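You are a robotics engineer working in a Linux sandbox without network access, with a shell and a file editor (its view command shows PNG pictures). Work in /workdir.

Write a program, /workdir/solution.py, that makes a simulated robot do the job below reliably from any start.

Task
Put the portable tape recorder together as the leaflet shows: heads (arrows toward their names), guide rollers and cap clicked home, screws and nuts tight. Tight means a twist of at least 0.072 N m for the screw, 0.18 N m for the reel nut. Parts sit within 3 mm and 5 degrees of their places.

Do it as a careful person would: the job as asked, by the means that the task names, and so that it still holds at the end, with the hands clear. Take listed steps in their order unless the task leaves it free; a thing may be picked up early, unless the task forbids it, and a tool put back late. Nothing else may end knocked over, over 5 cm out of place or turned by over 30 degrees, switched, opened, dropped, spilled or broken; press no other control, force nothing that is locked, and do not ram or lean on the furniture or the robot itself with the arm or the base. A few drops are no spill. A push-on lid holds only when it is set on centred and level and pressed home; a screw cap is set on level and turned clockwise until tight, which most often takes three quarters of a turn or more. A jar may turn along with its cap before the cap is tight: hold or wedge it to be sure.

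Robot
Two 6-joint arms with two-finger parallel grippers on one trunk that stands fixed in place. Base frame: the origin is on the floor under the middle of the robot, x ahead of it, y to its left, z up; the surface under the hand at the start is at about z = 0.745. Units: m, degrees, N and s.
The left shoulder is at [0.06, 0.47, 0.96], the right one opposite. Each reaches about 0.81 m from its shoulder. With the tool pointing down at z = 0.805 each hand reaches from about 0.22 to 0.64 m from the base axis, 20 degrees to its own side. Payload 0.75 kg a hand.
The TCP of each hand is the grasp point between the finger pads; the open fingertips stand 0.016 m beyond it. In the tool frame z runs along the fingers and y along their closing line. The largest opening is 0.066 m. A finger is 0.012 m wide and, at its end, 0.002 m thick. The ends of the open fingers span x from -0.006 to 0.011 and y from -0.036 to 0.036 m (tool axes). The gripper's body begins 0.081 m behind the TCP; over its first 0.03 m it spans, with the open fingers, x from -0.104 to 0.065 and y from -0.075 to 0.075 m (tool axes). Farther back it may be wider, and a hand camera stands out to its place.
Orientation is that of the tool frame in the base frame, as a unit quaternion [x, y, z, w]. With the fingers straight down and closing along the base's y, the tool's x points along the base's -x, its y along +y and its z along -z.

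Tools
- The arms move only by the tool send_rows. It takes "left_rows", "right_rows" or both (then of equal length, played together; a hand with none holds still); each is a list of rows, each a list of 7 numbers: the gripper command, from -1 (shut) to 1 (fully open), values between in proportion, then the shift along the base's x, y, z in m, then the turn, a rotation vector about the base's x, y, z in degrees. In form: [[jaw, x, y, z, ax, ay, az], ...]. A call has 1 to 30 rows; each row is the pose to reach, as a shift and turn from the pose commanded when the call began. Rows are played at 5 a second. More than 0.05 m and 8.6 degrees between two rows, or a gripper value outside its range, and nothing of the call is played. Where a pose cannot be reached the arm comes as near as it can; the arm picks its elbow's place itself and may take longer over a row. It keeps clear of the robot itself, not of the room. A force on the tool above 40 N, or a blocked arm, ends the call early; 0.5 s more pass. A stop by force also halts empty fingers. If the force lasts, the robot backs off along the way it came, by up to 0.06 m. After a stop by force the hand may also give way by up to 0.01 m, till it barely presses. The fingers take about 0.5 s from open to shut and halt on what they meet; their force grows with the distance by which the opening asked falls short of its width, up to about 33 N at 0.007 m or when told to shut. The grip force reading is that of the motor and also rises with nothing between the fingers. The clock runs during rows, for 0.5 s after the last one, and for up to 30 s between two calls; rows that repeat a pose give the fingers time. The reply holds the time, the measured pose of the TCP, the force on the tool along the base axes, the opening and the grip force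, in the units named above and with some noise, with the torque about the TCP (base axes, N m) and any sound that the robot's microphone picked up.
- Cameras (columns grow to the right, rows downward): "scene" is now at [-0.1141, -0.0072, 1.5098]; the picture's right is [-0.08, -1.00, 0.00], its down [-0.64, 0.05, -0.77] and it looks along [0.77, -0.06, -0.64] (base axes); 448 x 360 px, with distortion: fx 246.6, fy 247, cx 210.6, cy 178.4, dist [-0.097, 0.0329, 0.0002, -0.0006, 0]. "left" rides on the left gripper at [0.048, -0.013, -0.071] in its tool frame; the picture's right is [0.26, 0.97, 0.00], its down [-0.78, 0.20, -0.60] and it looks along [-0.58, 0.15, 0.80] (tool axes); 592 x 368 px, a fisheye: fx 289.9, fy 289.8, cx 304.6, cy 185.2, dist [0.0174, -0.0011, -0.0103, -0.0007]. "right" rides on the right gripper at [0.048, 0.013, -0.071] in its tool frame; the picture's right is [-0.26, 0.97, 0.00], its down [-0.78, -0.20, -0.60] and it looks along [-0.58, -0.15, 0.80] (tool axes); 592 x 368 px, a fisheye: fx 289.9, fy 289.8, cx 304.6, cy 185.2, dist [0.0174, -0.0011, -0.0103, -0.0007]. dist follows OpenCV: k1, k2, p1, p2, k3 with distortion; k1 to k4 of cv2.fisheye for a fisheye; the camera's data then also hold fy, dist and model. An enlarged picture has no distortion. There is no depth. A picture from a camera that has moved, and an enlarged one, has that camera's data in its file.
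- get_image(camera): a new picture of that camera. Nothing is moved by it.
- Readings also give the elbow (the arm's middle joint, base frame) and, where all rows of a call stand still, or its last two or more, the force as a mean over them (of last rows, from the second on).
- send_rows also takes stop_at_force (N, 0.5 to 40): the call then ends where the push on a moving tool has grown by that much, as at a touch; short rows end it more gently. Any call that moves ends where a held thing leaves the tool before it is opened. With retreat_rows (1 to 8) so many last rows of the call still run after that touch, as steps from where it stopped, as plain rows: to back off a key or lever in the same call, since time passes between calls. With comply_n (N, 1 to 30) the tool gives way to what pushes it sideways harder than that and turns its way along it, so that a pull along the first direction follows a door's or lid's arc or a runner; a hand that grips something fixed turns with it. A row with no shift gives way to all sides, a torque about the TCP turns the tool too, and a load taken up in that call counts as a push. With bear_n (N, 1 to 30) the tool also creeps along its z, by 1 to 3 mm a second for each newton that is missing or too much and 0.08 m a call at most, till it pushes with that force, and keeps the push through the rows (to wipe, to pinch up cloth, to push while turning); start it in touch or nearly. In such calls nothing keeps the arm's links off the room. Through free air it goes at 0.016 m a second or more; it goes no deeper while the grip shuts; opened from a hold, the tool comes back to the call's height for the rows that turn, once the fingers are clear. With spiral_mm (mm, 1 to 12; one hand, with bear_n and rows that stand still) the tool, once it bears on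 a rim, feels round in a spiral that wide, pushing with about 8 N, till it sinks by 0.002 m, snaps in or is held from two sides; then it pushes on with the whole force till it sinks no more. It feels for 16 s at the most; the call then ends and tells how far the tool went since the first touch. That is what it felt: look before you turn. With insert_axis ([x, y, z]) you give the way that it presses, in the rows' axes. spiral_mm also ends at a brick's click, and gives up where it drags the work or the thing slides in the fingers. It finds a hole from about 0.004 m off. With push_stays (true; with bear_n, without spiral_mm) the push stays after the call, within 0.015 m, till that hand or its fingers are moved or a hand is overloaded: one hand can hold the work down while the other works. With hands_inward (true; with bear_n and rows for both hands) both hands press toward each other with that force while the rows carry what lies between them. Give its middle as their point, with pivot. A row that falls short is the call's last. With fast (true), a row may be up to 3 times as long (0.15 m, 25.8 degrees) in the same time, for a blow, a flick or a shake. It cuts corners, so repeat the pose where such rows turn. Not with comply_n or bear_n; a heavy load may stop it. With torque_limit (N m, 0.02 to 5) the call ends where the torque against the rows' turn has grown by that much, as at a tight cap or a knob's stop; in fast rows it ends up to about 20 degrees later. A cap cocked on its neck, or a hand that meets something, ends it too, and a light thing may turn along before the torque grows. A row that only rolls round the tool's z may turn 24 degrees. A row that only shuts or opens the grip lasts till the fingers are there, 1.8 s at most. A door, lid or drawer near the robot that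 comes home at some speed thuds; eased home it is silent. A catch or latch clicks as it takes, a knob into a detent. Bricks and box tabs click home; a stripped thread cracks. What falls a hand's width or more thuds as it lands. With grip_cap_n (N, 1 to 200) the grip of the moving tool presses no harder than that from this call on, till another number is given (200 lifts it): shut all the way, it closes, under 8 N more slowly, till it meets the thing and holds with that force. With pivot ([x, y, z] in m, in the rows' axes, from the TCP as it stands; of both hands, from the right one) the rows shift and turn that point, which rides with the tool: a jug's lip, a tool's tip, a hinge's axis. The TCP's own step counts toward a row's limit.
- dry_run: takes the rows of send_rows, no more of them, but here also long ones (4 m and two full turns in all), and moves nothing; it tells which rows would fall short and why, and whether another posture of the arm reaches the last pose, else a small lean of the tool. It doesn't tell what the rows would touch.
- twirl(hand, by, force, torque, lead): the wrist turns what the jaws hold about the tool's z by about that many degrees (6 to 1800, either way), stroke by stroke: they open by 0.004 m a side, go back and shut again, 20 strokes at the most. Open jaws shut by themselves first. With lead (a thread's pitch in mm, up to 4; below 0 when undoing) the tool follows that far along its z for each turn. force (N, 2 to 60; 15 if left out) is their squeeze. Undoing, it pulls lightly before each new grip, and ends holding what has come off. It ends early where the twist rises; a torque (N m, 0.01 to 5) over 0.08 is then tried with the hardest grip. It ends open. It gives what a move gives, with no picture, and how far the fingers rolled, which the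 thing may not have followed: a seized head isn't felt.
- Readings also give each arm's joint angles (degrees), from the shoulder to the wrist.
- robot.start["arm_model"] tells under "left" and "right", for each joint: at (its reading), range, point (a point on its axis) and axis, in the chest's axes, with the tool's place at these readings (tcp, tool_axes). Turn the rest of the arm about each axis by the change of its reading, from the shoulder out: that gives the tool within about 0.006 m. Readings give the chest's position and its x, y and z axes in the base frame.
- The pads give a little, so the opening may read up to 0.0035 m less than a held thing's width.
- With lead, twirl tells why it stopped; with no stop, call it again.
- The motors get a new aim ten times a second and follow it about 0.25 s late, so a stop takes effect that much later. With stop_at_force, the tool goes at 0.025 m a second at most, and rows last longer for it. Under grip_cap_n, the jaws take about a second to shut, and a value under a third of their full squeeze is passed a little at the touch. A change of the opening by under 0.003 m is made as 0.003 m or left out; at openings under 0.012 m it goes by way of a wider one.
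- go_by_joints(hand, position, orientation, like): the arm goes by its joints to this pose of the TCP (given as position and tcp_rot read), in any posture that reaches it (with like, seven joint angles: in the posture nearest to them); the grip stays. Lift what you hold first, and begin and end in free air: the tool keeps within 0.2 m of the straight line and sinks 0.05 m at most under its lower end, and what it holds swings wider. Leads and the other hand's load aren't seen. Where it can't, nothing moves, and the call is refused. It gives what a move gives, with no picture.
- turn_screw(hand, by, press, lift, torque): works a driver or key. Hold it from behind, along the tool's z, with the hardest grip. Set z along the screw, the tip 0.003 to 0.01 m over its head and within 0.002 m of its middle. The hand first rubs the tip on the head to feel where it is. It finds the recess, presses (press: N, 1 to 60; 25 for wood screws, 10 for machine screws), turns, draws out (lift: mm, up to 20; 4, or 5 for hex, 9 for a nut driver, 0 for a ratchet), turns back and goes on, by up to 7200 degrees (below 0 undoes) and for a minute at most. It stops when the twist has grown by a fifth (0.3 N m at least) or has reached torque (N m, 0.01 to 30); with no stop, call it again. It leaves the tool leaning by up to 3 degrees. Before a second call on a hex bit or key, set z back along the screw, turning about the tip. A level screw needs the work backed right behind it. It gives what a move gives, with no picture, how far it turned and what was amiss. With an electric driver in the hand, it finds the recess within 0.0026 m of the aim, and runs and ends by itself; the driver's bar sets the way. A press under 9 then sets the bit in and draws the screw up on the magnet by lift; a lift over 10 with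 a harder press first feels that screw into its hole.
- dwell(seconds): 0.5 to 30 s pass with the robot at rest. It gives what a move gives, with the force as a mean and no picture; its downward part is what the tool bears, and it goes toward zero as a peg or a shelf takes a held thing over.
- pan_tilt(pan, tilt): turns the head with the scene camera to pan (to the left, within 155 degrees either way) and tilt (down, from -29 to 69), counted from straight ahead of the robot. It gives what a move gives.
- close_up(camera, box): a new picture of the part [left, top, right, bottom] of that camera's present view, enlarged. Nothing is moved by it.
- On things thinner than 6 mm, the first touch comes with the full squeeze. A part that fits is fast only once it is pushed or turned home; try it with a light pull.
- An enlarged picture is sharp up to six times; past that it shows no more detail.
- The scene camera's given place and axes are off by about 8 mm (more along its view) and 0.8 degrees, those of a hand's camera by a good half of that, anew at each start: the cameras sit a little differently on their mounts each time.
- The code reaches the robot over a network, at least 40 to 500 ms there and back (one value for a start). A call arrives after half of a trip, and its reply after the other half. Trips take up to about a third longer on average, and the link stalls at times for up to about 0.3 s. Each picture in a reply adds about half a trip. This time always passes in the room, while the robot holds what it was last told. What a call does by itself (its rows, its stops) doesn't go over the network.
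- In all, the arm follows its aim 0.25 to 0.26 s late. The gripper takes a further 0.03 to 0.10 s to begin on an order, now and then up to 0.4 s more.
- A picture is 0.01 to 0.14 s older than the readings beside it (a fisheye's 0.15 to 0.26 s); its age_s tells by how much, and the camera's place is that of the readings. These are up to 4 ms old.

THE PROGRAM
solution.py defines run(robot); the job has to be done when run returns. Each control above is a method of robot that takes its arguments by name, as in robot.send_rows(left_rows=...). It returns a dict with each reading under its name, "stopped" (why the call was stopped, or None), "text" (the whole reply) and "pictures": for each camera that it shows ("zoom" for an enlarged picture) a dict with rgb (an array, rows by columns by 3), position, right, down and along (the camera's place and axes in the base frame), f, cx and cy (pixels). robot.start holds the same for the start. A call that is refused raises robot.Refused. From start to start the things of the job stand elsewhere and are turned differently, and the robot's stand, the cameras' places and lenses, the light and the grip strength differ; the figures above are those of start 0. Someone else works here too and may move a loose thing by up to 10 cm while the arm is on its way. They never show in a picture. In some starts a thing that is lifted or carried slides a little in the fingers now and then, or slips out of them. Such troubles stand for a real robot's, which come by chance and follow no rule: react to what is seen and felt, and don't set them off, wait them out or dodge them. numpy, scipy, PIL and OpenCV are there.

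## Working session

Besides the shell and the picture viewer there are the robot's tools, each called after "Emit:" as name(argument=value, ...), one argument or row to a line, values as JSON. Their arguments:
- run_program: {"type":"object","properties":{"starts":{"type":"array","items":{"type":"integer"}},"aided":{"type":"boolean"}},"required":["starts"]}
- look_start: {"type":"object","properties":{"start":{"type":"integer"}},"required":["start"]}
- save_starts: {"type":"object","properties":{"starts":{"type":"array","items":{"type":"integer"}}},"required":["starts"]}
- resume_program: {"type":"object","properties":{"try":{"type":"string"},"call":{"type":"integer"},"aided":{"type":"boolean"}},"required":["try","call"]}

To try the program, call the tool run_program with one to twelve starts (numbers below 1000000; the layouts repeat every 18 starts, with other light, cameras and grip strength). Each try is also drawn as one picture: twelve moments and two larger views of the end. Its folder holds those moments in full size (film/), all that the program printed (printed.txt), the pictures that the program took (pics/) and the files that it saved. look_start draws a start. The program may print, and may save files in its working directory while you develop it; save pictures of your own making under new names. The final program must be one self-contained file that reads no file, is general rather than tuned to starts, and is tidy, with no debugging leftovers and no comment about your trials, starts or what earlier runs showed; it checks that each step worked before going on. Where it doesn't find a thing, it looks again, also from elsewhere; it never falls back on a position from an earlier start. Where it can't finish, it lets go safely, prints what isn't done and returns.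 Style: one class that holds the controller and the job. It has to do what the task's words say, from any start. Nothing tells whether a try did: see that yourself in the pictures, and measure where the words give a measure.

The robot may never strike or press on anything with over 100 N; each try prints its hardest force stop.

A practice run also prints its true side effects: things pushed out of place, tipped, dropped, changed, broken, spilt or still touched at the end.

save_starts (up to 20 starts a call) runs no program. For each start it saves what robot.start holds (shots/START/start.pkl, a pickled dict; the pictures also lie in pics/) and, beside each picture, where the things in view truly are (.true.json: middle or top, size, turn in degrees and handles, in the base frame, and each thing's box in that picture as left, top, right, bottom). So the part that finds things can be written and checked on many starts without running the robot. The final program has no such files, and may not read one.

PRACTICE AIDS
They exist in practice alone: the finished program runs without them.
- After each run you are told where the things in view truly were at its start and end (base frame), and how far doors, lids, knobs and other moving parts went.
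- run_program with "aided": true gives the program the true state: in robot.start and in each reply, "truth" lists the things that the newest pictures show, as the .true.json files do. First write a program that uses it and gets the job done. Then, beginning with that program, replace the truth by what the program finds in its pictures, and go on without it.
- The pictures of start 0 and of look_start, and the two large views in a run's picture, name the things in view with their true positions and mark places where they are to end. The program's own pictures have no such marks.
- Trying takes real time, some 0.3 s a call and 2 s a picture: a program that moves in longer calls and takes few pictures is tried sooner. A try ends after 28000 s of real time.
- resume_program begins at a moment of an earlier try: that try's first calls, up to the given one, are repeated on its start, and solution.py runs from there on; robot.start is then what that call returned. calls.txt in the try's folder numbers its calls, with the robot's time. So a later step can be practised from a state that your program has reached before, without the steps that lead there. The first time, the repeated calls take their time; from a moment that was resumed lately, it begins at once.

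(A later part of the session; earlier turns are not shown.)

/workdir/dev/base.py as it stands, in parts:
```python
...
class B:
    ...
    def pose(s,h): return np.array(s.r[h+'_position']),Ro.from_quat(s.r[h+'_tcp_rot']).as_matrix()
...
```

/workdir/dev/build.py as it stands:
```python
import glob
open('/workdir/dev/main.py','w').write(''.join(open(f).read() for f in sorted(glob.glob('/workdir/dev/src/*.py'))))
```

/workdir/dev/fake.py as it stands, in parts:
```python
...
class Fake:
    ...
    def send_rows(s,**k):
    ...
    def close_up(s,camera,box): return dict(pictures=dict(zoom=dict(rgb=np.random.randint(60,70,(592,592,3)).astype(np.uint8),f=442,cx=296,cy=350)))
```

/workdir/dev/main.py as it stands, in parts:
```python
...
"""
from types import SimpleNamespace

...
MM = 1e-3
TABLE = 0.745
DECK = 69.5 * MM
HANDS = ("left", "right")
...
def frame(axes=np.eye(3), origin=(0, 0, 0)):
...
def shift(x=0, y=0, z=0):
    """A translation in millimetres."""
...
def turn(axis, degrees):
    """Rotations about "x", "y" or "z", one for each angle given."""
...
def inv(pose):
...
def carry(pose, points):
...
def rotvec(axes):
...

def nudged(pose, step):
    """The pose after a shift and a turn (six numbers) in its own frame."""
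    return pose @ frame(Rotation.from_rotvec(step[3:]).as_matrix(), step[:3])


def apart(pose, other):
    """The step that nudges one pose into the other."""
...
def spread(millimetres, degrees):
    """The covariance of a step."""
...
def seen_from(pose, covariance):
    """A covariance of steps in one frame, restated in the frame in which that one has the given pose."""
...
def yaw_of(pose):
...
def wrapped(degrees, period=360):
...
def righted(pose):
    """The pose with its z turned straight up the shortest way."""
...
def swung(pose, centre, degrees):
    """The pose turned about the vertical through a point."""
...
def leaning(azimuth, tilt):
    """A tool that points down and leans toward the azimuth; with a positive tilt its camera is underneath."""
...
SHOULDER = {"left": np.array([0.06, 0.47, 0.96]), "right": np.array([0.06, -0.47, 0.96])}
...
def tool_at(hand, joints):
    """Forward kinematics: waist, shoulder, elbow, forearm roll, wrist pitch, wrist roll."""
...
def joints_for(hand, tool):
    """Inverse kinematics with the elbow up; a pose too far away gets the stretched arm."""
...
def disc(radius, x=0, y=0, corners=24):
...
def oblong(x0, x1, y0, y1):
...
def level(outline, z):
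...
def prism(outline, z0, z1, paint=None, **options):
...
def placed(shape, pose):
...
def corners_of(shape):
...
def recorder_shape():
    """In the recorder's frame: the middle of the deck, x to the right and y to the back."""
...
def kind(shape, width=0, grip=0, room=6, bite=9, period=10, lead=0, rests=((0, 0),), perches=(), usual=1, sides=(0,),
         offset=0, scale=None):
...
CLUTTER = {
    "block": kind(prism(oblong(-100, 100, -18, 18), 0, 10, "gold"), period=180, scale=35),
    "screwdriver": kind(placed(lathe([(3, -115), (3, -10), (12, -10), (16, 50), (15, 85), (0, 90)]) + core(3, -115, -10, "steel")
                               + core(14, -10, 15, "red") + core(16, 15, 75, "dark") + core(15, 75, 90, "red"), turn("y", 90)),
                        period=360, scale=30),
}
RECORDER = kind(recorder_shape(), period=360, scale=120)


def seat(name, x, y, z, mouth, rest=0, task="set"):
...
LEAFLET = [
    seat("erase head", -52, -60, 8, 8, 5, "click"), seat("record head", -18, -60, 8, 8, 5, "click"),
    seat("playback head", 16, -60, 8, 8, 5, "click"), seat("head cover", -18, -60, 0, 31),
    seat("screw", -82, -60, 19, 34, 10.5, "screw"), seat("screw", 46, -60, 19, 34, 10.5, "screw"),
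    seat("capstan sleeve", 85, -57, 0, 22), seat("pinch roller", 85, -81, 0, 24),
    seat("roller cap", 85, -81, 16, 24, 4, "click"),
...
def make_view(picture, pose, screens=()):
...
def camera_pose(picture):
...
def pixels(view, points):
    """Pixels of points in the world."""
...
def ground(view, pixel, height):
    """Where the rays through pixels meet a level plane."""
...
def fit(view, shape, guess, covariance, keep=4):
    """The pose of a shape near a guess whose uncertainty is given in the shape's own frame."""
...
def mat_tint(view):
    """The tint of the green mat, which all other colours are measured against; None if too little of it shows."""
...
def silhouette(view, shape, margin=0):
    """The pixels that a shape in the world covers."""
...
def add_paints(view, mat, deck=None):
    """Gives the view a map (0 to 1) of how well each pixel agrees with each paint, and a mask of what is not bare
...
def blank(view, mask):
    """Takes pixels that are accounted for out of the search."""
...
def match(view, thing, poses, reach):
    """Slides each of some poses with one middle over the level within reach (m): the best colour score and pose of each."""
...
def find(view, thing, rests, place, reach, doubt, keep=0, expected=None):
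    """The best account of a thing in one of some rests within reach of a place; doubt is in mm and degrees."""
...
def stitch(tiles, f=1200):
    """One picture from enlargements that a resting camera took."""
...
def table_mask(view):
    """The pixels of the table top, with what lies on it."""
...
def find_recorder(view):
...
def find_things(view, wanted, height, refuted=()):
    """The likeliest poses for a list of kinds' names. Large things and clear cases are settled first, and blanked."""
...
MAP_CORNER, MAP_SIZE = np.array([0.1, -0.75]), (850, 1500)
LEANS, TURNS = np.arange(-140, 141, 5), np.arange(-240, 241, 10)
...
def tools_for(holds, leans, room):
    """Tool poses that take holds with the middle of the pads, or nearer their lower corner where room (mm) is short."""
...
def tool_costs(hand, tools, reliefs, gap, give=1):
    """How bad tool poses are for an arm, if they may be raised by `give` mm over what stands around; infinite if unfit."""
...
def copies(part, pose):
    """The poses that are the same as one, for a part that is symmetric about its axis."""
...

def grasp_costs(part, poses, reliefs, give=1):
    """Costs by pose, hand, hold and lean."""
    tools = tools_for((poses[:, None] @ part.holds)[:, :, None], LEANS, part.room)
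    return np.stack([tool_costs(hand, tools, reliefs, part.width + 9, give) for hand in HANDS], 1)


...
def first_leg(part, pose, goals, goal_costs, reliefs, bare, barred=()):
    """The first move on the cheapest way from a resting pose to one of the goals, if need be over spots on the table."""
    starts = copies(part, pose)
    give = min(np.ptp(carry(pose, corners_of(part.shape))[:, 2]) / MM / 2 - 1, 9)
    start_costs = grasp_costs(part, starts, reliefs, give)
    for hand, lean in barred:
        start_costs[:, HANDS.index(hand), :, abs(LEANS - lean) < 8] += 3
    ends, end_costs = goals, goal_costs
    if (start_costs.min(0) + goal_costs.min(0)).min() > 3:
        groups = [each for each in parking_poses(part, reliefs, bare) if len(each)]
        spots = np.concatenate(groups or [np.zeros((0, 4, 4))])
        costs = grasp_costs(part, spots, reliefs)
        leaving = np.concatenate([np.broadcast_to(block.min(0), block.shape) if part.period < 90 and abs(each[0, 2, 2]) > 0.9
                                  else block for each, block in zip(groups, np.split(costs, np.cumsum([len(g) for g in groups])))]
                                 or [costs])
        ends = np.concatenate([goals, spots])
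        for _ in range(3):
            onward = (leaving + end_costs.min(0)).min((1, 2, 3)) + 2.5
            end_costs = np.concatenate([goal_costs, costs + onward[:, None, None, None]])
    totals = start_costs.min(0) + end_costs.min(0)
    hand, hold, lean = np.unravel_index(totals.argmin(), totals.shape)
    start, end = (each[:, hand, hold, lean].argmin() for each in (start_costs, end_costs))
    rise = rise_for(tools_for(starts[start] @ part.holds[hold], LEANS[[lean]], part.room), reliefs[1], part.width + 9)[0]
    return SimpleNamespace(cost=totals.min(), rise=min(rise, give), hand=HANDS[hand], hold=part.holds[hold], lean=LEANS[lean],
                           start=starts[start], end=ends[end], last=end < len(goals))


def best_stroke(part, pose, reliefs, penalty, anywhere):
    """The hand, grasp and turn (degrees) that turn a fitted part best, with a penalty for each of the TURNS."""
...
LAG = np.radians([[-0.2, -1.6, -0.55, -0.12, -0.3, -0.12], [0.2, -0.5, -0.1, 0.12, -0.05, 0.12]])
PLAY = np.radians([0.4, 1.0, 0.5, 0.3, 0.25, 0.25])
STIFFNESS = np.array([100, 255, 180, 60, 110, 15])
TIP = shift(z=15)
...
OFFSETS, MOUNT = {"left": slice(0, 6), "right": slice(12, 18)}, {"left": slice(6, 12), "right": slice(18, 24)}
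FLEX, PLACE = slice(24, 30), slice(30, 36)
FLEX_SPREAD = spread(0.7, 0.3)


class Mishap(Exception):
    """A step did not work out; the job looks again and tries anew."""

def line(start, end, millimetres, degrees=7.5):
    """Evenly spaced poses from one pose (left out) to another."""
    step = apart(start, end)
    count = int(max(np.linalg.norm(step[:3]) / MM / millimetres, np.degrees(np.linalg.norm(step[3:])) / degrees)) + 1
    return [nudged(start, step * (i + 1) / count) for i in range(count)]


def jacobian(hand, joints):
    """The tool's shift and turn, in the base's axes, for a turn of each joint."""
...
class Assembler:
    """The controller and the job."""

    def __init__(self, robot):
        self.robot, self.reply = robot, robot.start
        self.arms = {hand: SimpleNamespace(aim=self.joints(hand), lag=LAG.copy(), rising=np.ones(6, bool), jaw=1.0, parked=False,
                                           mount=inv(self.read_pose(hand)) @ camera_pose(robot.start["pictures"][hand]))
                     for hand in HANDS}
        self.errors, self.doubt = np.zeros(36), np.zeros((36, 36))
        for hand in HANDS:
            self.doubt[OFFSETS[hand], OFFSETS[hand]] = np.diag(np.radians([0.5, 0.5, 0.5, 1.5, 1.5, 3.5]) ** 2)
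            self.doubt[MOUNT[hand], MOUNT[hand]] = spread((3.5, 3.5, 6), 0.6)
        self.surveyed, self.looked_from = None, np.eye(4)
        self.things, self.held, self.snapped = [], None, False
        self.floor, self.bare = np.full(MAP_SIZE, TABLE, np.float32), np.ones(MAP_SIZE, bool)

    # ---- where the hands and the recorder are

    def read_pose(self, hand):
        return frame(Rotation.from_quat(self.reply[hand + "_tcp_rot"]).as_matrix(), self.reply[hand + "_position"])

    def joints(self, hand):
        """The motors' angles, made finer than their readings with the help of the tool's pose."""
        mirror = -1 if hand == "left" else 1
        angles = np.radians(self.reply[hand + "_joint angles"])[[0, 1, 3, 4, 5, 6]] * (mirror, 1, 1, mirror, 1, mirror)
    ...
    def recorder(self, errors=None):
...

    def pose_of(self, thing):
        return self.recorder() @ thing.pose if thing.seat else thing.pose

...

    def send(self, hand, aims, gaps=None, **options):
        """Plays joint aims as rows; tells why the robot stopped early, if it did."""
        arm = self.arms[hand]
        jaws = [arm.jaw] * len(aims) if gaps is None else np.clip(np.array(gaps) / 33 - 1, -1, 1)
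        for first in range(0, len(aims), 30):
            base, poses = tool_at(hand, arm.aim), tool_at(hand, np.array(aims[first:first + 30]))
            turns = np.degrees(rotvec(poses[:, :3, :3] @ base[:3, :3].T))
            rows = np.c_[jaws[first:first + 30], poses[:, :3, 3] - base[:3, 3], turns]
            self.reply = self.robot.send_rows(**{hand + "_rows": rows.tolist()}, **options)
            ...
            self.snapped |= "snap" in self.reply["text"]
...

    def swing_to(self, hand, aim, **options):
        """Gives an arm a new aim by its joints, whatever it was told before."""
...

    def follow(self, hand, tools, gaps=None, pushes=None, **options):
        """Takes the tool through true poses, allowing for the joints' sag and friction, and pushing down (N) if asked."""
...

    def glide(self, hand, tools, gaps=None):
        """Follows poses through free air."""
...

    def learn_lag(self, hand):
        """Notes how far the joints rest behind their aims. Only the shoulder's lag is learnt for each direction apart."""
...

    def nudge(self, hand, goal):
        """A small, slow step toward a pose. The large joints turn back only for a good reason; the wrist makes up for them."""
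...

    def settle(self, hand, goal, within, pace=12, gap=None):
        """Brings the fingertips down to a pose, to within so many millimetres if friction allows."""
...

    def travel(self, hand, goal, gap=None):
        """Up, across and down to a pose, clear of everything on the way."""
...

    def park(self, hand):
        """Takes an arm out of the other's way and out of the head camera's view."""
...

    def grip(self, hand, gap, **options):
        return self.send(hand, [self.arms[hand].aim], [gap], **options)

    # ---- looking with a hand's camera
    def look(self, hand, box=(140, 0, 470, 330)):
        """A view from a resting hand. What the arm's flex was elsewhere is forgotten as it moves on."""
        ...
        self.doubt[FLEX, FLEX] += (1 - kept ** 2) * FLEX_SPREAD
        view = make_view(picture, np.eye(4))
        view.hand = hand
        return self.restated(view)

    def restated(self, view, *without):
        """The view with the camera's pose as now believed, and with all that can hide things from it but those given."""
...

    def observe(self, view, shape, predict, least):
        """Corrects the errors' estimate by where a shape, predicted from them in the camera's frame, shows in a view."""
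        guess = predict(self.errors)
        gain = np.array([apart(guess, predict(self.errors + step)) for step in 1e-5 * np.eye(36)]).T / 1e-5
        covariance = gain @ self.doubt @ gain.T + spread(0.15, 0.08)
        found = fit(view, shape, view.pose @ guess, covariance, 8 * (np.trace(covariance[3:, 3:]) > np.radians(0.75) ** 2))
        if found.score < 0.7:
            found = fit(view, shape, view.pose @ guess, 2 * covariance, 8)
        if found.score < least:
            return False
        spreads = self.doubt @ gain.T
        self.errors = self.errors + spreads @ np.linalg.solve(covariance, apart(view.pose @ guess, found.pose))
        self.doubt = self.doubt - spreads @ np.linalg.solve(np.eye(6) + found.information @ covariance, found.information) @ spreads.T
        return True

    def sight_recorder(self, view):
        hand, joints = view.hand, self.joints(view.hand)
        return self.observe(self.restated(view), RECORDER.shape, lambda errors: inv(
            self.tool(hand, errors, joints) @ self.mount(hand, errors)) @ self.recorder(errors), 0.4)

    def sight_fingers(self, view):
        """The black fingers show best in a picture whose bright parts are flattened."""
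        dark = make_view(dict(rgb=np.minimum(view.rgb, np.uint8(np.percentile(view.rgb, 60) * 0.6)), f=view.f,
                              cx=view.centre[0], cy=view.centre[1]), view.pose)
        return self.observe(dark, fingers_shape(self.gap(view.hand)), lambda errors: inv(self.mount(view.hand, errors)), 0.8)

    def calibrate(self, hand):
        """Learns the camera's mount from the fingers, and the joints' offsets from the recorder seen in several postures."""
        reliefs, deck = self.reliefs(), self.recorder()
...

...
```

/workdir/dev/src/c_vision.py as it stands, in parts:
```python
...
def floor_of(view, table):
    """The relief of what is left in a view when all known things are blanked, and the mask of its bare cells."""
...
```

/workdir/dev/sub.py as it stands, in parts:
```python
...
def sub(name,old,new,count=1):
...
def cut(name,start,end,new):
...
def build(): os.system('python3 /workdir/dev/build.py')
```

```bash
cd /workdir/dev; python3 - <<'E'
from sub import *
sub('e_robot','''FLEX_SPREAD = spread(0.7, 0.3)
''','''FLEX_SPREAD = spread(0.7, 0.3)
TILE = np.array([90, 72])
''')
sub('b_shapes','RECORDER = kind(recorder_shape(), period=360, scale=120)\n','''RECORDER = kind(recorder_shape(), period=360, scale=120)
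DECK_TOP = prism(oblong(-148, 148, -103, 103), -1, 0)
''')
cut('e_robot','    def __init__(self, robot):','    # ---- where the hands','''    def __init__(self, robot):
        self.robot, self.reply = robot, robot.start
        self.arms = {hand: SimpleNamespace(aim=self.joints(hand), lag=LAG.copy(), rising=np.ones(6, bool), jaw=1.0, parked=False,
                                           mount=inv(self.read_pose(hand)) @ camera_pose(robot.start["pictures"][hand]))
                     for hand in HANDS}
        self.mats = dict.fromkeys(HANDS + ("scene",), np.array([4.8, -0.1, -0.15]))
        self.errors, self.doubt = np.zeros(36), np.zeros((36, 36))
        self.surveyed, self.head_error, self.looked_from = None, None, np.eye(4)
        self.floor, self.bare = np.full(MAP_SIZE, TABLE, np.float32), np.zeros(MAP_SIZE, bool)
        self.things, self.refuted, self.barred = [], [], []
        self.held, self.offered, self.leg, self.snapped = None, None, None, False

''')
sub('e_robot','''    def pose_of(self, thing):''','''    def landmarks(self):
        """The round parts that are home, and the shape of the recorder with them in its own frame."""
        things = [thing for thing in self.things if thing.done and thing.kind.period < 360]
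        return things, RECORDER.shape + [each for thing in things for each in placed(thing.kind.shape, thing.seat.pose)
                                         if each.facing is None]

    def thing_on(self, seat):
        return next((thing for thing in self.things if thing.seat is seat), None)

    def pose_of(self, thing):''')
cut('e_robot','    def send(self','    def swing_to','''    def send(self, hand, aims, gaps=None):
        """Plays joint aims as rows; tells why the robot stopped early, if it did."""
        arm, ends = self.arms[hand], tool_at(hand, np.array([self.arms[hand].aim, *aims]))
        jaws = np.broadcast_to(arm.jaw if gaps is None else np.clip(np.array(gaps) / 33 - 1, -1, 1), len(aims))
        steps = [(jaw, pose) for jaw, start, end in zip(jaws, ends, ends[1:]) for pose in line(start, end, 48, 8.4)]
        for first in range(0, len(steps), 30):
            jaws, poses = (np.array(each) for each in zip(*steps[first:first + 30]))
            base = tool_at(hand, arm.aim)
            rows = np.c_[jaws, poses[:, :3, 3] - base[:3, 3], np.degrees(rotvec(poses[:, :3, :3] @ base[:3, :3].T))]
            self.reply = self.robot.send_rows(**{hand + "_rows": rows.tolist()})
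            arm.aim, arm.jaw, arm.parked = joints_for(hand, poses[-1]), jaws[-1], False
            self.snapped |= "snap" in self.reply["text"]
            stopped = self.reply["stopped"]
            if stopped or "out of reach" in self.reply["text"]:
                self.swing_to(hand, self.joints(hand) + arm.lag.mean(0), like=list(self.reply[hand + "_joint angles"]))
            if stopped:
                return stopped
        return None

''')
cut('e_robot','    def follow(self','    def glide','''    def follow(self, hand, tools, gaps=None, pushes=0):
        """Takes the tool through true poses, allowing for the joints' sag and friction, and pushing down (N) if asked."""
        arm, before, aims = self.arms[hand], self.joints(hand), []
        wanted = joints_for(hand, np.array(tools) @ inv(nudged(np.eye(4), self.errors[FLEX]))) - self.errors[OFFSETS[hand]]
        for joints, push in zip(wanted, np.broadcast_to(pushes, len(wanted))):
            moves = abs(joints - before) > np.radians(0.12)
            arm.rising, before = np.where(moves, joints > before, arm.rising), np.where(moves, joints, before)
            aims.append(joints + np.where(arm.rising, arm.lag[1], arm.lag[0]) - jacobian(hand, joints)[2] * push / STIFFNESS)
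        return self.send(hand, aims, gaps)

''')
cut('e_robot','    def learn_lag','    def nudge','''    def touching(self, hand):
        return self.reply[hand + "_ft_force"][2] > 5.5

    def learn_lag(self, hand):
        """Notes how far the joints rest behind their aims. Only the shoulder's lag is learnt for each direction apart."""
        if not self.touching(hand):
            arm = self.arms[hand]
            change = arm.aim - self.joints(hand) - np.where(arm.rising, arm.lag[1], arm.lag[0])
            arm.lag += change
            arm.lag[int(not arm.rising[1]), 1] -= change[1]
            arm.lag = arm.lag.clip(LAG - LAG_RANGE, LAG + LAG_RANGE)

''')
sub('e_robot','PLAY = np','LAG_RANGE = np.radians(1.3)\nPLAY = np')
cut('e_robot','    def settle(self','    def travel','''    def tip_miss(self, hand, goal):
        return ((self.tool(hand) - goal) @ TIP)[:3, 3] / MM

    def creep(self, hand, goal, within, tries=6):
        """Nudges the fingertips to within so many millimetres of a pose, but no lower than what they meet."""
        for _ in range(tries):
            miss = self.tip_miss(hand, goal)
            blocked = max(miss[2], 0) * self.touching(hand)
            if np.hypot(*miss[:2]) < within and abs(miss[2] - blocked) < max(1.5 * within, 1.2):
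                return True
            self.nudge(hand, shift(z=blocked) @ goal)
        return False

    def settle(self, hand, goal, within, pace=12, gap=None):
        """Brings the fingertips down to a pose, as exactly as asked if friction allows."""
        for _ in range(2):
            step = apart(self.tool(hand), goal)
            if np.linalg.norm(step[:3]) > 4.5 * MM or np.linalg.norm(step[3:]) > np.radians(1.5) or gap:
                above = shift(z=1.5) @ goal
                detour = [shift(z=5) @ above] if self.tool(hand)[2, 3] < above[2, 3] + MM else []
                self.glide(hand, line(self.tool(hand), (detour + [above])[0], pace) + [above] * len(detour), gap)
            there, gap = self.creep(hand, goal, within), None
            self.learn_lag(hand)
            if there:
                break
        if np.linalg.norm(self.tip_miss(hand, goal)) > 12:
            raise Mishap("the hand is held up")

''')
sub('e_robot','''    def grip(self, hand, gap, **options):
        return self.send(hand, [self.arms[hand].aim], [gap], **options)
''','''    def lift(self, hand, by):
        self.glide(hand, line(self.tool(hand), shift(z=by) @ self.tool(hand), 7))

    def grip(self, hand, gap):
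        self.send(hand, [self.arms[hand].aim], gap)
''')
sub('e_robot','''        view = make_view(picture, np.eye(4))
        view.hand = hand
        return self.restated(view)
''','''        self.doubt[PLACE, PLACE] += spread((0.1, 0.1, 0), (0, 0, 0.02))
        view = make_view(picture, np.eye(4))
        view.hand = hand
        return self.restated(view)

    def paint(self, view, camera, on_deck=False):
        mat = mat_tint(view)
        if mat is not None:
            self.mats[camera] = mat
        add_paints(view, self.mats[camera], silhouette(view, placed(DECK_TOP, self.recorder())) if on_deck else None)
''')
cut('e_robot','    def observe(self','    def sight_fingers','''    def observe(self, view, shape, predict, least):
        """Corrects the errors' estimate by where a shape, predicted from them in the camera's frame, shows in a view.
        Where it shows poorly, the estimate may be worse than thought, or the recorder may have been pushed."""
        guess, pushed, best = predict(self.errors), np.zeros((36, 36)), None
        gain = np.array([apart(guess, predict(self.errors + step)) for step in 1e-5 * np.eye(36)]).T / 1e-5
        pushed[PLACE, PLACE] = spread((8, 8, 0), (0, 0, 2.5))
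        for doubt, needed in ((self.doubt, 0), (2 * self.doubt, 0), (self.doubt + pushed, 0.7)):
            covariance = gain @ doubt @ gain.T + spread(0.15, 0.08)
            wide = best or np.trace(covariance[3:, 3:]) > np.radians(0.75) ** 2
            found = fit(view, shape, view.pose @ guess, covariance, 8 if wide else 0)
            if not best or found.score > max(best[0].score + 0.1, needed):
                best = found, doubt, covariance
            if best[0].score > 0.68:
                break
        found, doubt, covariance = best
        if found.score < least:
            return False
        spreads = doubt @ gain.T
        self.errors = self.errors + spreads @ np.linalg.solve(covariance, apart(view.pose @ guess, found.pose))
        self.doubt = doubt - spreads @ np.linalg.solve(np.eye(6) + found.information @ covariance, found.information) @ spreads.T
        return True

    def sight_recorder(self, view, least=0.4):
        hand, joints, (things, shape) = view.hand, self.joints(view.hand), self.landmarks()
        return self.observe(self.restated(view, *things), shape, lambda errors: inv(
            self.tool(hand, errors, joints) @ self.mount(hand, errors)) @ self.recorder(errors), least)

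''')
cut('e_robot','    def calibrate(self',None,'''    def hover(self, hand, point, side=0, lean=-30, backs=(110, 150, 190)):
        """Holds the open hand so that its camera looks at a point."""
        outward = np.degrees(np.arctan2(*(point - SHOULDER[hand])[1::-1]))
        options = np.array([frame(origin=point) @ leaning(outward + side + 180 * (lean < 0) + veer, np.sign(lean) * tilt)
                            @ turn("y", -20) @ shift(z=-back) @ turn("y", 20)
                            for veer in (0, -15, 15) for tilt in abs(lean) + np.array([0, 10, 20, 30]) for back in backs])
        costs = tool_costs(hand, options, self.reliefs(), 66) + 0.015 * np.arange(len(options))
        if not np.isfinite(costs.min()):
            raise Mishap("a place to look from is out of reach")
        self.travel(hand, options[costs.argmin()], 66)

    def calibrate(self, hand):
        """Learns the camera's mount from the fingers, and the joints' offsets from the recorder seen in several postures."""
        middle, sights = self.recorder()[:3, 3] + (-0.04, 0.05 if hand == "left" else -0.05, 0), 0
        for side, lean in ((0, -30), (35, 25), (-35, -40)):
            self.hover(hand, middle, side, lean)
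            view = self.look(hand, (120, 0, 488, 368))
            self.sight_fingers(view)
            sights += self.sight_recorder(view, 0.55)
        if sights < 2:
            raise Mishap(f"the {hand} camera does not make out the recorder")

    # ---- surveying the table

    def overview(self):
        """One sharp picture of the table from the head, with the arms out of its way."""
        for hand in HANDS:
            self.park(hand)
        picture = self.robot.get_image(camera="scene")["pictures"]["scene"]
        whole = make_view(picture, camera_pose(picture))
        spots = pixels(whole, level(oblong(190, 850, -560, 600), TABLE / MM)).clip(0, whole.size)
        columns, rows = (np.linspace(low, high - tile, int(np.ceil((high - low - 4) / (tile - 4)))).astype(int).tolist()
                         for low, high, tile in zip(spots.min(0), spots.max(0), TILE))
        picture = stitch([self.robot.close_up(camera="scene", box=[x, y, *(TILE + (x, y)).tolist()])["pictures"]["zoom"]
                          for y in rows for x in columns])
        view = make_view(picture, camera_pose(picture))
        self.paint(view, "scene")
        view.table = table_mask(view)
        blank(view, ~view.table)
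        return view

    def spot_recorder(self, view):
        """The recorder's pose as the head's camera has it."""
        shape = self.landmarks()[1]
        if self.head_error is not None:
            found = fit(view, shape, inv(self.head_error) @ self.recorder(), spread((6, 6, 0.3), (0.05, 0.05, 2)), 6)
            if found.score > 0.6:
                return found.pose
        found = find_recorder(view)
        if not found or found.score < 0.45:
            raise Mishap("the recorder is not to be seen")
        return found.pose

    def learn_robot(self, view, seen):
        """Starts the estimate of all errors afresh from a first sight of the recorder."""
        self.errors, self.doubt = np.zeros(36), np.zeros((36, 36))
        self.surveyed = frame(righted(seen)[:3, :3], ground(view, pixels(view, seen[:3, 3]), TABLE + DECK))
        self.doubt[PLACE, PLACE] = spread((14, 14, 1), (0.1, 0.1, 1.5))
        for hand in HANDS:
            self.doubt[OFFSETS[hand], OFFSETS[hand]] = np.diag(np.radians([0.5, 0.5, 0.5, 1.5, 1.5, 3.5]) ** 2)
            self.doubt[MOUNT[hand], MOUNT[hand]] = spread((3.5, 3.5, 6), 0.6)
        for hand in HANDS:
            self.calibrate(hand)

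    def survey(self):
        """Finds the recorder and all loose things anew. The first time, it has the arms calibrated on the recorder."""
        self.things = [thing for thing in self.things if thing.seat]
        view = self.overview()
        seen, first = self.spot_recorder(view), self.head_error is None
        if first:
            self.learn_robot(view, seen)
        else:
            moved = apart(self.recorder(), self.head_error @ seen) * (1, 1, 0, 0, 0, 1)
            if np.linalg.norm(moved[:2]) > 6 * MM or abs(moved[5]) > np.radians(2):
                self.surveyed = nudged(self.recorder(), moved) @ inv(self.recorder()) @ self.surveyed
                self.doubt[PLACE, PLACE] += spread((4, 4, 0), (0, 0, 1))
        self.head_error = self.recorder() @ inv(seen)
        view.pose = self.head_error @ view.pose
        self.list_things(view, first)

    def list_things(self, view, first):
        """Lists the parts that are still to be fitted. Those that do not show clearly on the table may lie on the deck."""
        wanted, scenery = [seat.name for seat in SEATS if not self.thing_on(seat)], self.scenery()
        blank(view, silhouette(view, scenery, 3))
        found = [(name, each, TABLE) for name, each in find_things(view, wanted + list(CLUTTER), TABLE, self.refuted)]
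        self.floor, self.bare = floor_of(view, view.table)
        unsure = Counter(wanted) - Counter(name for name, each, _ in found if each.merit > 1.15)
        if unsure and not first:
            self.paint(view, "scene", True)
            blank(view, ~silhouette(view, placed(DECK_TOP, self.recorder())) | silhouette(view, scenery[1:], 2))
            found += [(name, each, TABLE + DECK) for name, each in find_things(view, unsure.elements(), TABLE + DECK, self.refuted)]
        wanted += CLUTTER
        for name, each, height in sorted(found, key=lambda option: -option[1].merit):
            if name in wanted:
                wanted.remove(name)
                self.things.append(loose_thing(name, each.pose, height))

    def search(self, name):
        """Looks for a part with the hands' cameras, where the head's may not see it."""
        x, y, _ = self.recorder()[:3, 3]
        for spot in ((x, y + 0.22), (x + 0.1, y + 0.1), (0.33, 0.3), (0.33, 0.05), (0.33, -0.25), (x, y - 0.22), (x + 0.1, y - 0.1)):
            hand = HANDS[int(spot[1] < 0)]
            with suppress(Mishap):
                self.hover(hand, np.r_[spot, TABLE], backs=(180, 220))
                view = self.look(hand, (130, 0, 480, 350))
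                self.paint(view, hand)
                blank(view, silhouette(view, view.screens + self.scenery(), 8))
                for _, found in find_things(view, [name], TABLE, self.refuted):
                    if found.merit > 1.1:
                        self.things.append(loose_thing(name, found.pose, TABLE))
                        return
        raise Mishap(f"the {name} is nowhere to be seen")

    # ---- taking and placing

    def sight_resting(self, view, thing):
        """Finds a loose thing in a hand's view, near where it was last seen; False if it lies otherwise than thought."""
        part, before, others = thing.kind, thing.pose, self.scenery(thing)
        self.paint(view, view.hand, thing.level > TABLE)
        blank(view, silhouette(view, view.screens) | silhouette(view, others) & ~silhouette(view, placed(part.shape, before), 25))
        view.screens += others
        if part.radius > 0.05:
            found = fit(view, part.shape, before, doubt_about(part, before, (5, 5, 1.5), (0.5, 0.5, 4)), 6)
            found.colour = match(view, part, [found.pose], 0)[0][0]
        else:
            place = np.r_[carry(before, part.middle)[:2], thing.level]
            found = find(view, part, part.rests + part.perches, place, 0.02, ((2, 2, 1.5), (0.5, 0.5, 6)), 0, before)
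        if found.colour + found.score < 1:
            self.refuted.append((thing.name, before[:3, 3]))
            raise Mishap(f"the {thing.name} is not where it was")
        thing.pose = nearest_copy(part, found.pose, before)
        return np.degrees(np.linalg.norm(apart(before, thing.pose)[3:])) < 25

    def take(self, thing, leg):
        """Grips a resting thing as planned, after two looks from ever nearer; False if it lies otherwise than thought."""
        hand, part = leg.hand, thing.kind
        thing.pose, leg.name, self.leg = leg.start, thing.name, leg

        def grasp(back=0, up=0):
            return shift(z=up + leg.rise) @ tools_for(thing.pose @ leg.hold, leg.lean, part.room, part.bite) @ shift(z=-back)

        self.travel(hand, grasp(40, 20), min(part.width + 30, 66))
        if not self.sight_resting(self.look(hand), thing):
            return False
        self.settle(hand, grasp(10, 12), 1.5, gap=min(part.width + 9, 66))
        view = self.look(hand, (185, 40, 425, 280))
        view.screens += self.scenery(thing)
        found = fit(view, part.shape, thing.pose, doubt_about(part, thing.pose, (1, 1, 0.8), (0.7, 0.7, 2)), 0)
        if found.score > 0.35:
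            thing.pose = nearest_copy(part, found.pose, thing.pose)
        self.settle(hand, grasp(4, 8), 0.6)
        self.settle(hand, grasp(), 0.6, 4)
        self.grip(hand, 0)
        leg.start, thing.pose, self.held = thing.pose, inv(self.tool(hand)) @ thing.pose, thing
        thing.pose[1, 3] -= (thing.pose @ leg.hold)[1, 3]
        self.check_grip(hand, thing)
        self.lift(hand, 15)
        return True

    def holds(self, hand, thing):
        return abs(self.gap(hand) - thing.kind.width + 1.5) < 3.5 + 0.04 * thing.kind.width

    def check_grip(self, hand, thing):
        if not self.holds(hand, thing):
            raise Mishap(f"the {thing.name} is not between the fingers")

    def sight_held(self, view, loose):
        """Measures how the held thing sits between the fingers."""
        thing, tool = self.held, self.tool(view.hand)
        self.check_grip(view.hand, thing)
        self.restated(view, thing)
        for doubt in (spread((1.5, 0.4, 1.5), (2, 4, 2)) if loose else spread((0.6, 0.3, 0.6), (1, 1.5, 1)),
                      spread((3, 0.4, 3), (2, 12, 2))):
            found = fit(view, thing.kind.shape, tool @ thing.pose, seen_from(inv(thing.pose) @ shift(z=12), doubt), 4)
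            if found.score > (0.3 if doubt[0, 0] < (2 * MM) ** 2 else 0.45):
                thing.pose = inv(tool) @ found.pose
            if found.score > 0.55:
                break

    def release(self, hand):
        """Opens a little, then draws the hand straight up."""
        thing, tool = self.held, self.tool(hand)
        self.grip(hand, min(thing.kind.width + 9, 66))
        thing.pose, self.held = tool @ thing.pose, None
        self.lift(hand, 25)

    def put_down(self, hand, pose):
        thing = self.held
        self.travel(hand, shift(z=20) @ pose @ inv(thing.pose))
        self.sight_held(self.look(hand), True)
        goal = pose @ inv(thing.pose)
        self.settle(hand, shift(z=6) @ goal, 2)
        self.follow(hand, line(self.tool(hand), shift(z=-1.5) @ goal, 3))
        self.release(hand)
        thing.pose, thing.level = pose, TABLE

    def seat_costs(self, part, seat, reliefs):
        """The poses in which a part may go onto its seat, in the recorder's frame, and their costs by grasp."""
        yaws = np.arange(0, 360, 10 if seat.name != "head cover" else 360)
        goals = seat.pose @ turn("z", yaws)
        costs = grasp_costs(part, self.recorder() @ shift(z=seat.rest * (seat.task == "screw")) @ goals, reliefs)
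        if seat.task == "screw":
            costs = np.max([np.roll(costs, back, 0) for back in range(6)], 0)
        elif seat.task == "click" and part.period == 360:
            askew = abs(wrapped(yaws))[:, None, None, None]
            costs += np.where(askew <= 10, 0.15 * askew, 14 + askew / 100) + 1.5 * (LEANS > 0)
        return goals, costs

    def fetch(self, seat):
        """Takes a part for a seat in a grasp that suits it, handing it over or turning it on the table if need be."""
        if not any(thing.name == seat.name and not thing.seat for thing in self.things):
            self.search(seat.name)
        barred = [leg for leg in self.barred if leg.name == seat.name]
        for _ in range(8):
            options = []
            for thing in self.things:
                if thing.name == seat.name and not thing.seat:
                    reliefs = self.reliefs(thing)
                    goals, costs = self.seat_costs(thing.kind, seat, reliefs)
                    options.append((first_leg(thing.kind, thing.pose, self.recorder() @ goals, costs, reliefs, self.bare, barred), thing))
            leg, thing = min(options, key=lambda option: option[0].cost)
            if not np.isfinite(leg.cost):
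                self.refuted.append((thing.name, thing.pose[:3, 3]))
                raise Mishap(f"there is no way to bring the {seat.name} to its place")
            if self.take(thing, leg):
                if leg.last:
                    return leg.hand, inv(self.recorder()) @ leg.end
                self.put_down(leg.hand, leg.end)
        raise Mishap(f"the {seat.name} could not be brought into a fit grasp")
''')
sub('e_robot','''def line(start, end''','''def loose_thing(name, pose, height):
    """A thing's pose is in the world while it lies about, in the tool's frame while held, and in the recorder's on its seat."""
    return SimpleNamespace(name=name, kind=THINGS[name], pose=pose, level=height, seat=None, latched=False, done=False)


def doubt_about(part, pose, millimetres, degrees):
    """The covariance, in a part's frame, of steps about its middle along and around the base's axes."""
    return seen_from(inv(pose) @ frame(origin=carry(pose, part.middle)), spread(millimetres, degrees))


def line(start, end''')
sub('a_geom','from types import SimpleNamespace','from collections import Counter\nfrom contextlib import suppress\nfrom types import SimpleNamespace')
sub('d_plan','''def grasp_costs''','''def nearest_copy(part, pose, other):
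    alike = copies(part, pose)
    return alike[np.einsum("kij,ij->k", alike[:, :3, :3], other[:3, :3]).argmax()]


def grasp_costs''')
sub('d_plan','''    for hand, lean in barred:
        start_costs[:, HANDS.index(hand), :, abs(LEANS - lean) < 8] += 3
''','''    for leg in barred:
        start_costs[:, HANDS.index(leg.hand), :, abs(LEANS - leg.lean) < 8] += 1.5
''')
open('src/f_job.py','w').write('''
    # ---- bringing a held part onto its seat

    def over(self, seat, goal, height):
        """The tool's pose that holds the part so high (mm) over its goal; on its way in, over the hole that it passes."""
        aside = np.zeros(2)
        for thing in self.things:
            if thing.seat and thing.name == seat.through and height > seat.clear - 3:
                aside = 0.7 * (thing.pose @ inv(thing.seat.pose) @ seat.pose - seat.pose)[:2, 3] / MM
        return self.recorder() @ shift(*aside, height) @ goal @ inv(self.held.pose)

    def height_above(self, hand, goal):
        """How far (mm) the held part is above its goal."""
        return (self.tool(hand) @ self.held.pose - self.recorder() @ goal)[2, 3] / MM

    def sight_both(self, hand, seat, loose):
        view = self.look(hand)
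        self.sight_held(view, loose)
        self.sight_recorder(view)
        for thing in self.things:
            if thing.seat and thing.name == seat.through:
                self.measure(view, thing)

    def offer(self, hand, seat, goal):
        """Holds the part in line with its seat, just clear of the pin or hole."""
        self.travel(hand, self.over(seat, goal, seat.clear + 20))
        self.offered = SimpleNamespace(thing=self.held, seat=seat, pose=shift(z=seat.rest) @ goal, hand=hand)
        for loose, height, within in ((True, 7, 1), (False, 3, 0.5)):
            self.sight_both(hand, seat, loose)
            self.settle(hand, self.over(seat, goal, seat.clear + height), within, 6)

    def slide(self, hand, seat, goal):
        """Lowers the held part to where it rests. Caught at the mouth, it circles; farther down, it is pushed harder."""
        radii, pushes = [1.2, 2.2, 3], [6, 10, 15]
        for depth in (0.5, 2.8):
            self.creep(hand, self.over(seat, goal, max(seat.clear - depth, seat.rest)), 0.6, 4)
        while (height := self.height_above(hand, goal)) > seat.rest + 1:
            self.check_grip(hand, self.held)
            self.follow(hand, line(self.over(seat, goal, height), self.over(seat, goal, max(height - 5, seat.rest - 3)), 2))
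            now = self.height_above(hand, goal)
            if now > max(height - 1.5, seat.rest + 1):
                if now > seat.clear - 4 and radii:
                    circle = disc(radii.pop(0), corners=8)
                    self.follow(hand, [shift(*spot) @ self.over(seat, goal, now - 1) for spot in (*circle / 2, *circle, (0, 0))], pushes=3)
                elif now <= seat.clear - 4 and pushes:
                    self.follow(hand, [self.over(seat, goal, now - 1)] * 3, pushes=pushes.pop(0))
                else:
                    return now < seat.rest + 3.5
        return True

    def press(self, hand, most):
        """Pushes straight down ever harder, till a snap is heard."""
        for push in np.linspace(10, most, 5):
            if self.snapped or self.follow(hand, [self.tool(hand)] * 3, pushes=push - np.array([4, 2, 0])):
                break
        self.follow(hand, [self.tool(hand)] * 2)
        return self.snapped

    def press_in(self, hand, seat, goal):
        """Presses the held part into its catch, setting it straight before each push."""
        for most in (26, 30, 34):
            self.sight_both(hand, seat, most > 26)
            self.settle(hand, self.over(seat, goal, min(self.height_above(hand, goal), seat.rest)), 0.7, 4)
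            if self.press(hand, most):
                return True
        return False

    def swing(self, hand, seat, by, drop=0, push=0):
        """Turns the gripped part about its seat's axis."""
        start, centre = self.tool(hand), (self.recorder() @ seat.pose)[:3, 3]
        shares = np.linspace(0, 1, int(abs(by) / 8) + 3)[1:]
        self.follow(hand, [shift(z=-drop * share) @ swung(start, centre, by * share) for share in shares], pushes=push)

    def insert(self, seat):
        """Fetches a part and slides it onto its seat; there it is clicked in, or started on its thread."""
        hand, goal = self.fetch(seat)
        thing, self.snapped = self.held, False
        for _ in range(3):
            self.offer(hand, seat, goal)
            if self.slide(hand, seat, goal):
                break
            self.lift(hand, seat.clear + 5 - self.height_above(hand, goal))
        else:
            raise Mishap(f"the {seat.name} does not go onto its place")
        if seat.task == "screw":
            self.swing(hand, seat, -50, 1, 4)
        elif seat.task == "click" and (thing.kind.period < 360 or abs(yaw_of(goal)) < 15):
            thing.latched = self.press_in(hand, seat, goal)
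        self.follow(hand, [self.tool(hand)])
        self.release(hand)
        thing.pose, thing.seat = inv(self.recorder()) @ thing.pose, seat
        self.inspect(hand, thing)
        self.leg, self.offered, self.barred = None, None, []

    # ---- working on a part that is on its seat

    def height_of(self, thing):
        return (thing.pose - thing.seat.pose)[2, 3] / MM

    def upright(self, thing):
        """The pose in the world that a fitted part has when it stands straight on its seat."""
        yaw = yaw_of(thing.pose) * (thing.kind.period > 90)
        return self.recorder() @ thing.seat.pose @ shift(z=self.height_of(thing)) @ turn("z", yaw)

    def measure(self, view, thing):
        """Measures how a part sits on its seat; False if it does not show there."""
        part, guess, loose = thing.kind, self.upright(thing), 1.5 if thing.name == "head cover" else 0.5
        self.restated(view, thing)
        found = fit(view, part.shape, guess, spread((loose, loose, 2), (loose ** -1, loose ** -1, 5)), 4)
        if thing.seat.task == "click" and part.period == 360 and not thing.latched:
            self.paint(view, view.hand)
            found = find(view, part, [np.eye(4)], guess[:3, 3], 0.002, ((1, 1, 2), (5, 5, 6)), 2)
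        shows = found.score > (0.25 if thing.name in ("screw", "record head") else 0.42)
        if shows:
            thing.pose = inv(self.recorder()) @ found.pose
        return shows

    def inspect(self, hand, thing):
        """Looks at a part on its seat. One that is not there is struck off."""
        view = self.look(hand)
        self.sight_recorder(view)
        if not self.measure(view, thing):
            self.offered = SimpleNamespace(thing=thing, seat=thing.seat, pose=thing.pose, hand=hand)
            self.things = [other for other in self.things if other is not thing]
            raise Mishap(f"the {thing.name} does not show on its place")

    def plan_stroke(self, thing, pose, penalty):
        stroke = best_stroke(thing.kind, pose, self.reliefs(thing), penalty, thing.kind.period < 90)
        if not np.isfinite(stroke.cost):
            raise Mishap(f"the {thing.name} cannot be gripped on its place")
        return stroke

    def clasp(self, thing, stroke):
        """Grips a fitted part."""
        hand = stroke.hand
        self.travel(hand, shift(z=22) @ self.upright(thing) @ stroke.grasp, min(thing.kind.width + 9, 66))
        self.inspect(hand, thing)
        self.settle(hand, shift(z=8) @ self.upright(thing) @ stroke.grasp, 0.8)
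        self.settle(hand, self.upright(thing) @ stroke.grasp, 0.7, 4)
        self.grip(hand, 0)
        self.check_grip(hand, thing)

    def unclasp(self, hand, thing):
        self.grip(hand, min(thing.kind.width + 9, 66))
        self.lift(hand, 22)
        self.inspect(hand, thing)

    def set_home(self, thing):
        """Sees that a loosely fitting part is all the way down."""
        if self.height_of(thing) > 2.5:
            stroke = self.plan_stroke(thing, self.upright(thing), abs(TURNS))
            self.clasp(thing, stroke)
            self.follow(stroke.hand, line(self.tool(stroke.hand), shift(z=-self.height_of(thing)) @ self.tool(stroke.hand), 1), pushes=6)
            thing.pose[2, 3] = thing.seat.pose[2, 3] + MM
            self.unclasp(stroke.hand, thing)
        if self.height_of(thing) > 2.8:
            raise Mishap(f"the {thing.name} does not go all the way down")

    def aim_head(self, thing):
        """Turns a head's arrow toward its name, or as far that way as the hand can; once there, presses it home."""
        left = abs(wrapped(yaw_of(thing.pose) + TURNS))
        stroke = self.plan_stroke(thing, self.upright(thing), left / 40 + 2 * (left > 7) + abs(TURNS) / 500)
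        self.clasp(thing, stroke)
        left, self.snapped = wrapped(yaw_of(thing.pose) + stroke.by), False
        by = stroke.by - left * (abs(left) < 12)
        self.swing(stroke.hand, thing.seat, by + np.sign(by), 0, 2)
        thing.pose = thing.pose @ turn("z", by)
        if abs(left) < 12 and not thing.latched and self.press(stroke.hand, 32):
            thing.latched, thing.pose[2, 3] = True, thing.seat.pose[2, 3]
        self.unclasp(stroke.hand, thing)

    def push_home(self, thing):
        """Presses on a part from above with the fingertips."""
        gap = 14 if thing.name == "guide roller" else 1
        top = shift(z=corners_of(thing.kind.shape)[:, 2].max() / MM)
        grasps = tools_for((top @ turn("z", np.arange(0, 360, 10)))[:, None], LEANS, 0.01).reshape(-1, 4, 4)
        costs = np.array([tool_costs(hand, shift(z=2) @ self.upright(thing) @ grasps, self.reliefs(), gap) for hand in HANDS])
        if not np.isfinite(costs.min()):
            raise Mishap(f"the top of the {thing.name} is out of reach")
        hand, grasp, self.snapped = HANDS[costs.min(1).argmin()], grasps[costs.min(0).argmin()], False
        self.travel(hand, shift(z=20) @ self.upright(thing) @ grasp, 40)
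        self.inspect(hand, thing)
        self.settle(hand, shift(z=4) @ self.upright(thing) @ grasp, 0.8, gap=gap)
        self.creep(hand, shift(z=-2) @ self.upright(thing) @ grasp, 0.8)
        if self.press(hand, 37):
            thing.latched, thing.pose[2, 3] = True, thing.seat.pose[2, 3]
        self.lift(hand, 22)
        self.grip(hand, 40)
        self.inspect(hand, thing)

    def click(self, thing):
        """Sees that a part is clicked home, and that a head's arrow points at its name. A part that stays down after
        two of the hardest pushes is home, even if its snap was not heard."""
        head, twists, pushes = thing.kind.period == 360, 0, 0
        while twists + pushes < 6:
            askew = abs(wrapped(yaw_of(thing.pose))) * head
            thing.latched |= pushes > 1 and askew < 10 and self.height_of(thing) < 1.5
            if thing.latched and askew < (2.5 if twists < 2 else 4):
                return
            if thing.latched or askew > 10 or head and twists < pushes:
                self.aim_head(thing)
                twists += 1
            else:
                self.push_home(thing)
                pushes += 1
        raise Mishap(f"the {thing.name} does not click home")

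    def twist_on(self, hand, seat):
        """The clockwise twist (N m) that the hand exerts about a seat's axis."""
        lever = self.tool(hand)[:3, 3] - (self.recorder() @ seat.pose)[:3, 3]
        return (self.reply[hand + "_moment"] + np.cross(lever, self.reply[hand + "_ft_force"]))[2]

    def tighten(self, thing):
        """Turns a screw or nut clockwise, stroke by stroke, till it is down and the fingers slip on it."""
        seat = thing.seat
        stroke = self.plan_stroke(thing, self.recorder() @ seat.pose, np.where(TURNS < 0, 200 / abs(TURNS + 0.01), np.inf))
        hand, angles = stroke.hand, np.linspace(0, stroke.by, int(-stroke.by / 8) + 2)

        def tool(angle, up=0):
            return shift(z=up) @ self.upright(thing) @ turn("z", angle) @ stroke.grasp

        self.clasp(thing, stroke)
        advance, left, stiff = -stroke.by / 360 * seat.pitch, self.height_of(thing) + 2, 0
        for count in itertools.count(1):
            thing.pose[2, 3] -= np.clip(self.height_of(thing), 0, advance) * MM
            twists = []
            for half in np.array_split(angles, 2):
                self.follow(hand, [tool(angle) for angle in half], pushes=2)
                twists.append(self.twist_on(hand, seat))
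            left -= advance * self.holds(hand, thing)
            stiff = (stiff + 1) * (min(twists) > 0.22 and self.height_of(thing) < 2 and thing.name == "reel nut")
            if left < 0 or stiff > 1 or count * advance > seat.rest + 5:
                break
            self.glide(hand, [tool(stroke.by)] * 2 + [tool(angle, 3) for angle in angles[::-1]], thing.kind.width + 12)
            if count % 3 == 0:
                self.inspect(hand, thing)
                left = min(left, self.height_of(thing) + 1.5)
            self.settle(hand, tool(0), 1.2, 4)
            self.grip(hand, 0)
        self.unclasp(hand, thing)
        if self.height_of(thing) > 2 or thing.name == "reel nut" and not stiff:
            raise Mishap(f"the {thing.name} is not tight yet")

    # ---- the job

    def next_seat(self):
        """The first seat in the leaflet's order that needs work. Screws and nuts are started in pairs, then tightened."""
        for step in LEAFLET:
            unfinished = [seat for seat in step if not (self.thing_on(seat) and self.thing_on(seat).done)]
            if unfinished:
                return min(unfinished, key=lambda seat: seat.task == "screw" and bool(self.thing_on(seat)))
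        return None

    def advance(self, seat):
        thing = self.thing_on(seat)
        if thing:
            {"set": self.set_home, "click": self.click, "screw": self.tighten}[seat.task](thing)
            thing.done = True
        else:
            self.insert(seat)

    def let_go(self):
        """Puts what is held back where it was taken, and opens and raises the hands."""
        if self.held and self.holds(self.leg.hand, self.held):
            self.offered = None
            with suppress(Mishap):
                self.lift(self.leg.hand, 40)
                self.put_down(self.leg.hand, self.leg.start)
        self.things, self.held = [thing for thing in self.things if thing is not self.held], None
        for hand in HANDS:
            if not self.arms[hand].parked:
                self.grip(hand, min(self.gap(hand) + 10, 66))
                self.follow(hand, line(self.tool(hand), shift(z=30) @ self.tool(hand), 7))

    def recover(self):
        """Frees the hands and takes stock. A part that was lost over its seat may have landed on it."""
        self.let_go()
        self.barred += [self.leg] * bool(self.leg)
        offered, self.offered, self.leg = self.offered, None, None
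        if offered:
            thing = offered.thing
            thing.seat, thing.pose = offered.seat, offered.pose
            self.things = [other for other in self.things if other is not thing] + [thing]
            with suppress(Mishap):
                self.hover(offered.hand, self.pose_of(thing)[:3, 3], backs=(70, 100))
                self.inspect(offered.hand, thing)
            self.offered = None
        self.survey()

    def run(self):
        """Works through the leaflet. After a mishap it takes stock and goes on from what it then finds."""
        self.reply = self.robot.pan_tilt(pan=0, tilt=48)
        mishaps, shaken = Counter(), True
        while (seat := self.next_seat()) and mishaps[id(seat)] < 8:
            try:
                if shaken:
                    self.recover()
                else:
                    self.advance(seat)
                shaken = False
            except (Mishap, self.robot.Refused, ValueError) as mishap:
                print(f"{seat.name}: {mishap}")
                mishaps[id(seat)] += 1
                shaken = True
        if self.next_seat():
            self.let_go()
            print("Not done:", ", ".join(seat.name for seat in SEATS if not (self.thing_on(seat) and self.thing_on(seat).done)))
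        for hand in HANDS:
            self.park(hand)


def run(robot):
    Assembler(robot).run()
''')
sub('a_geom','from collections import Counter','import itertools\nfrom collections import Counter')
build()
E
python3 -c "import sys;sys.path.insert(0,'.');import main"; python3 -m pyflakes main.py 2>&1 | head
```

```text
python3.13: No module named pyflakes
```

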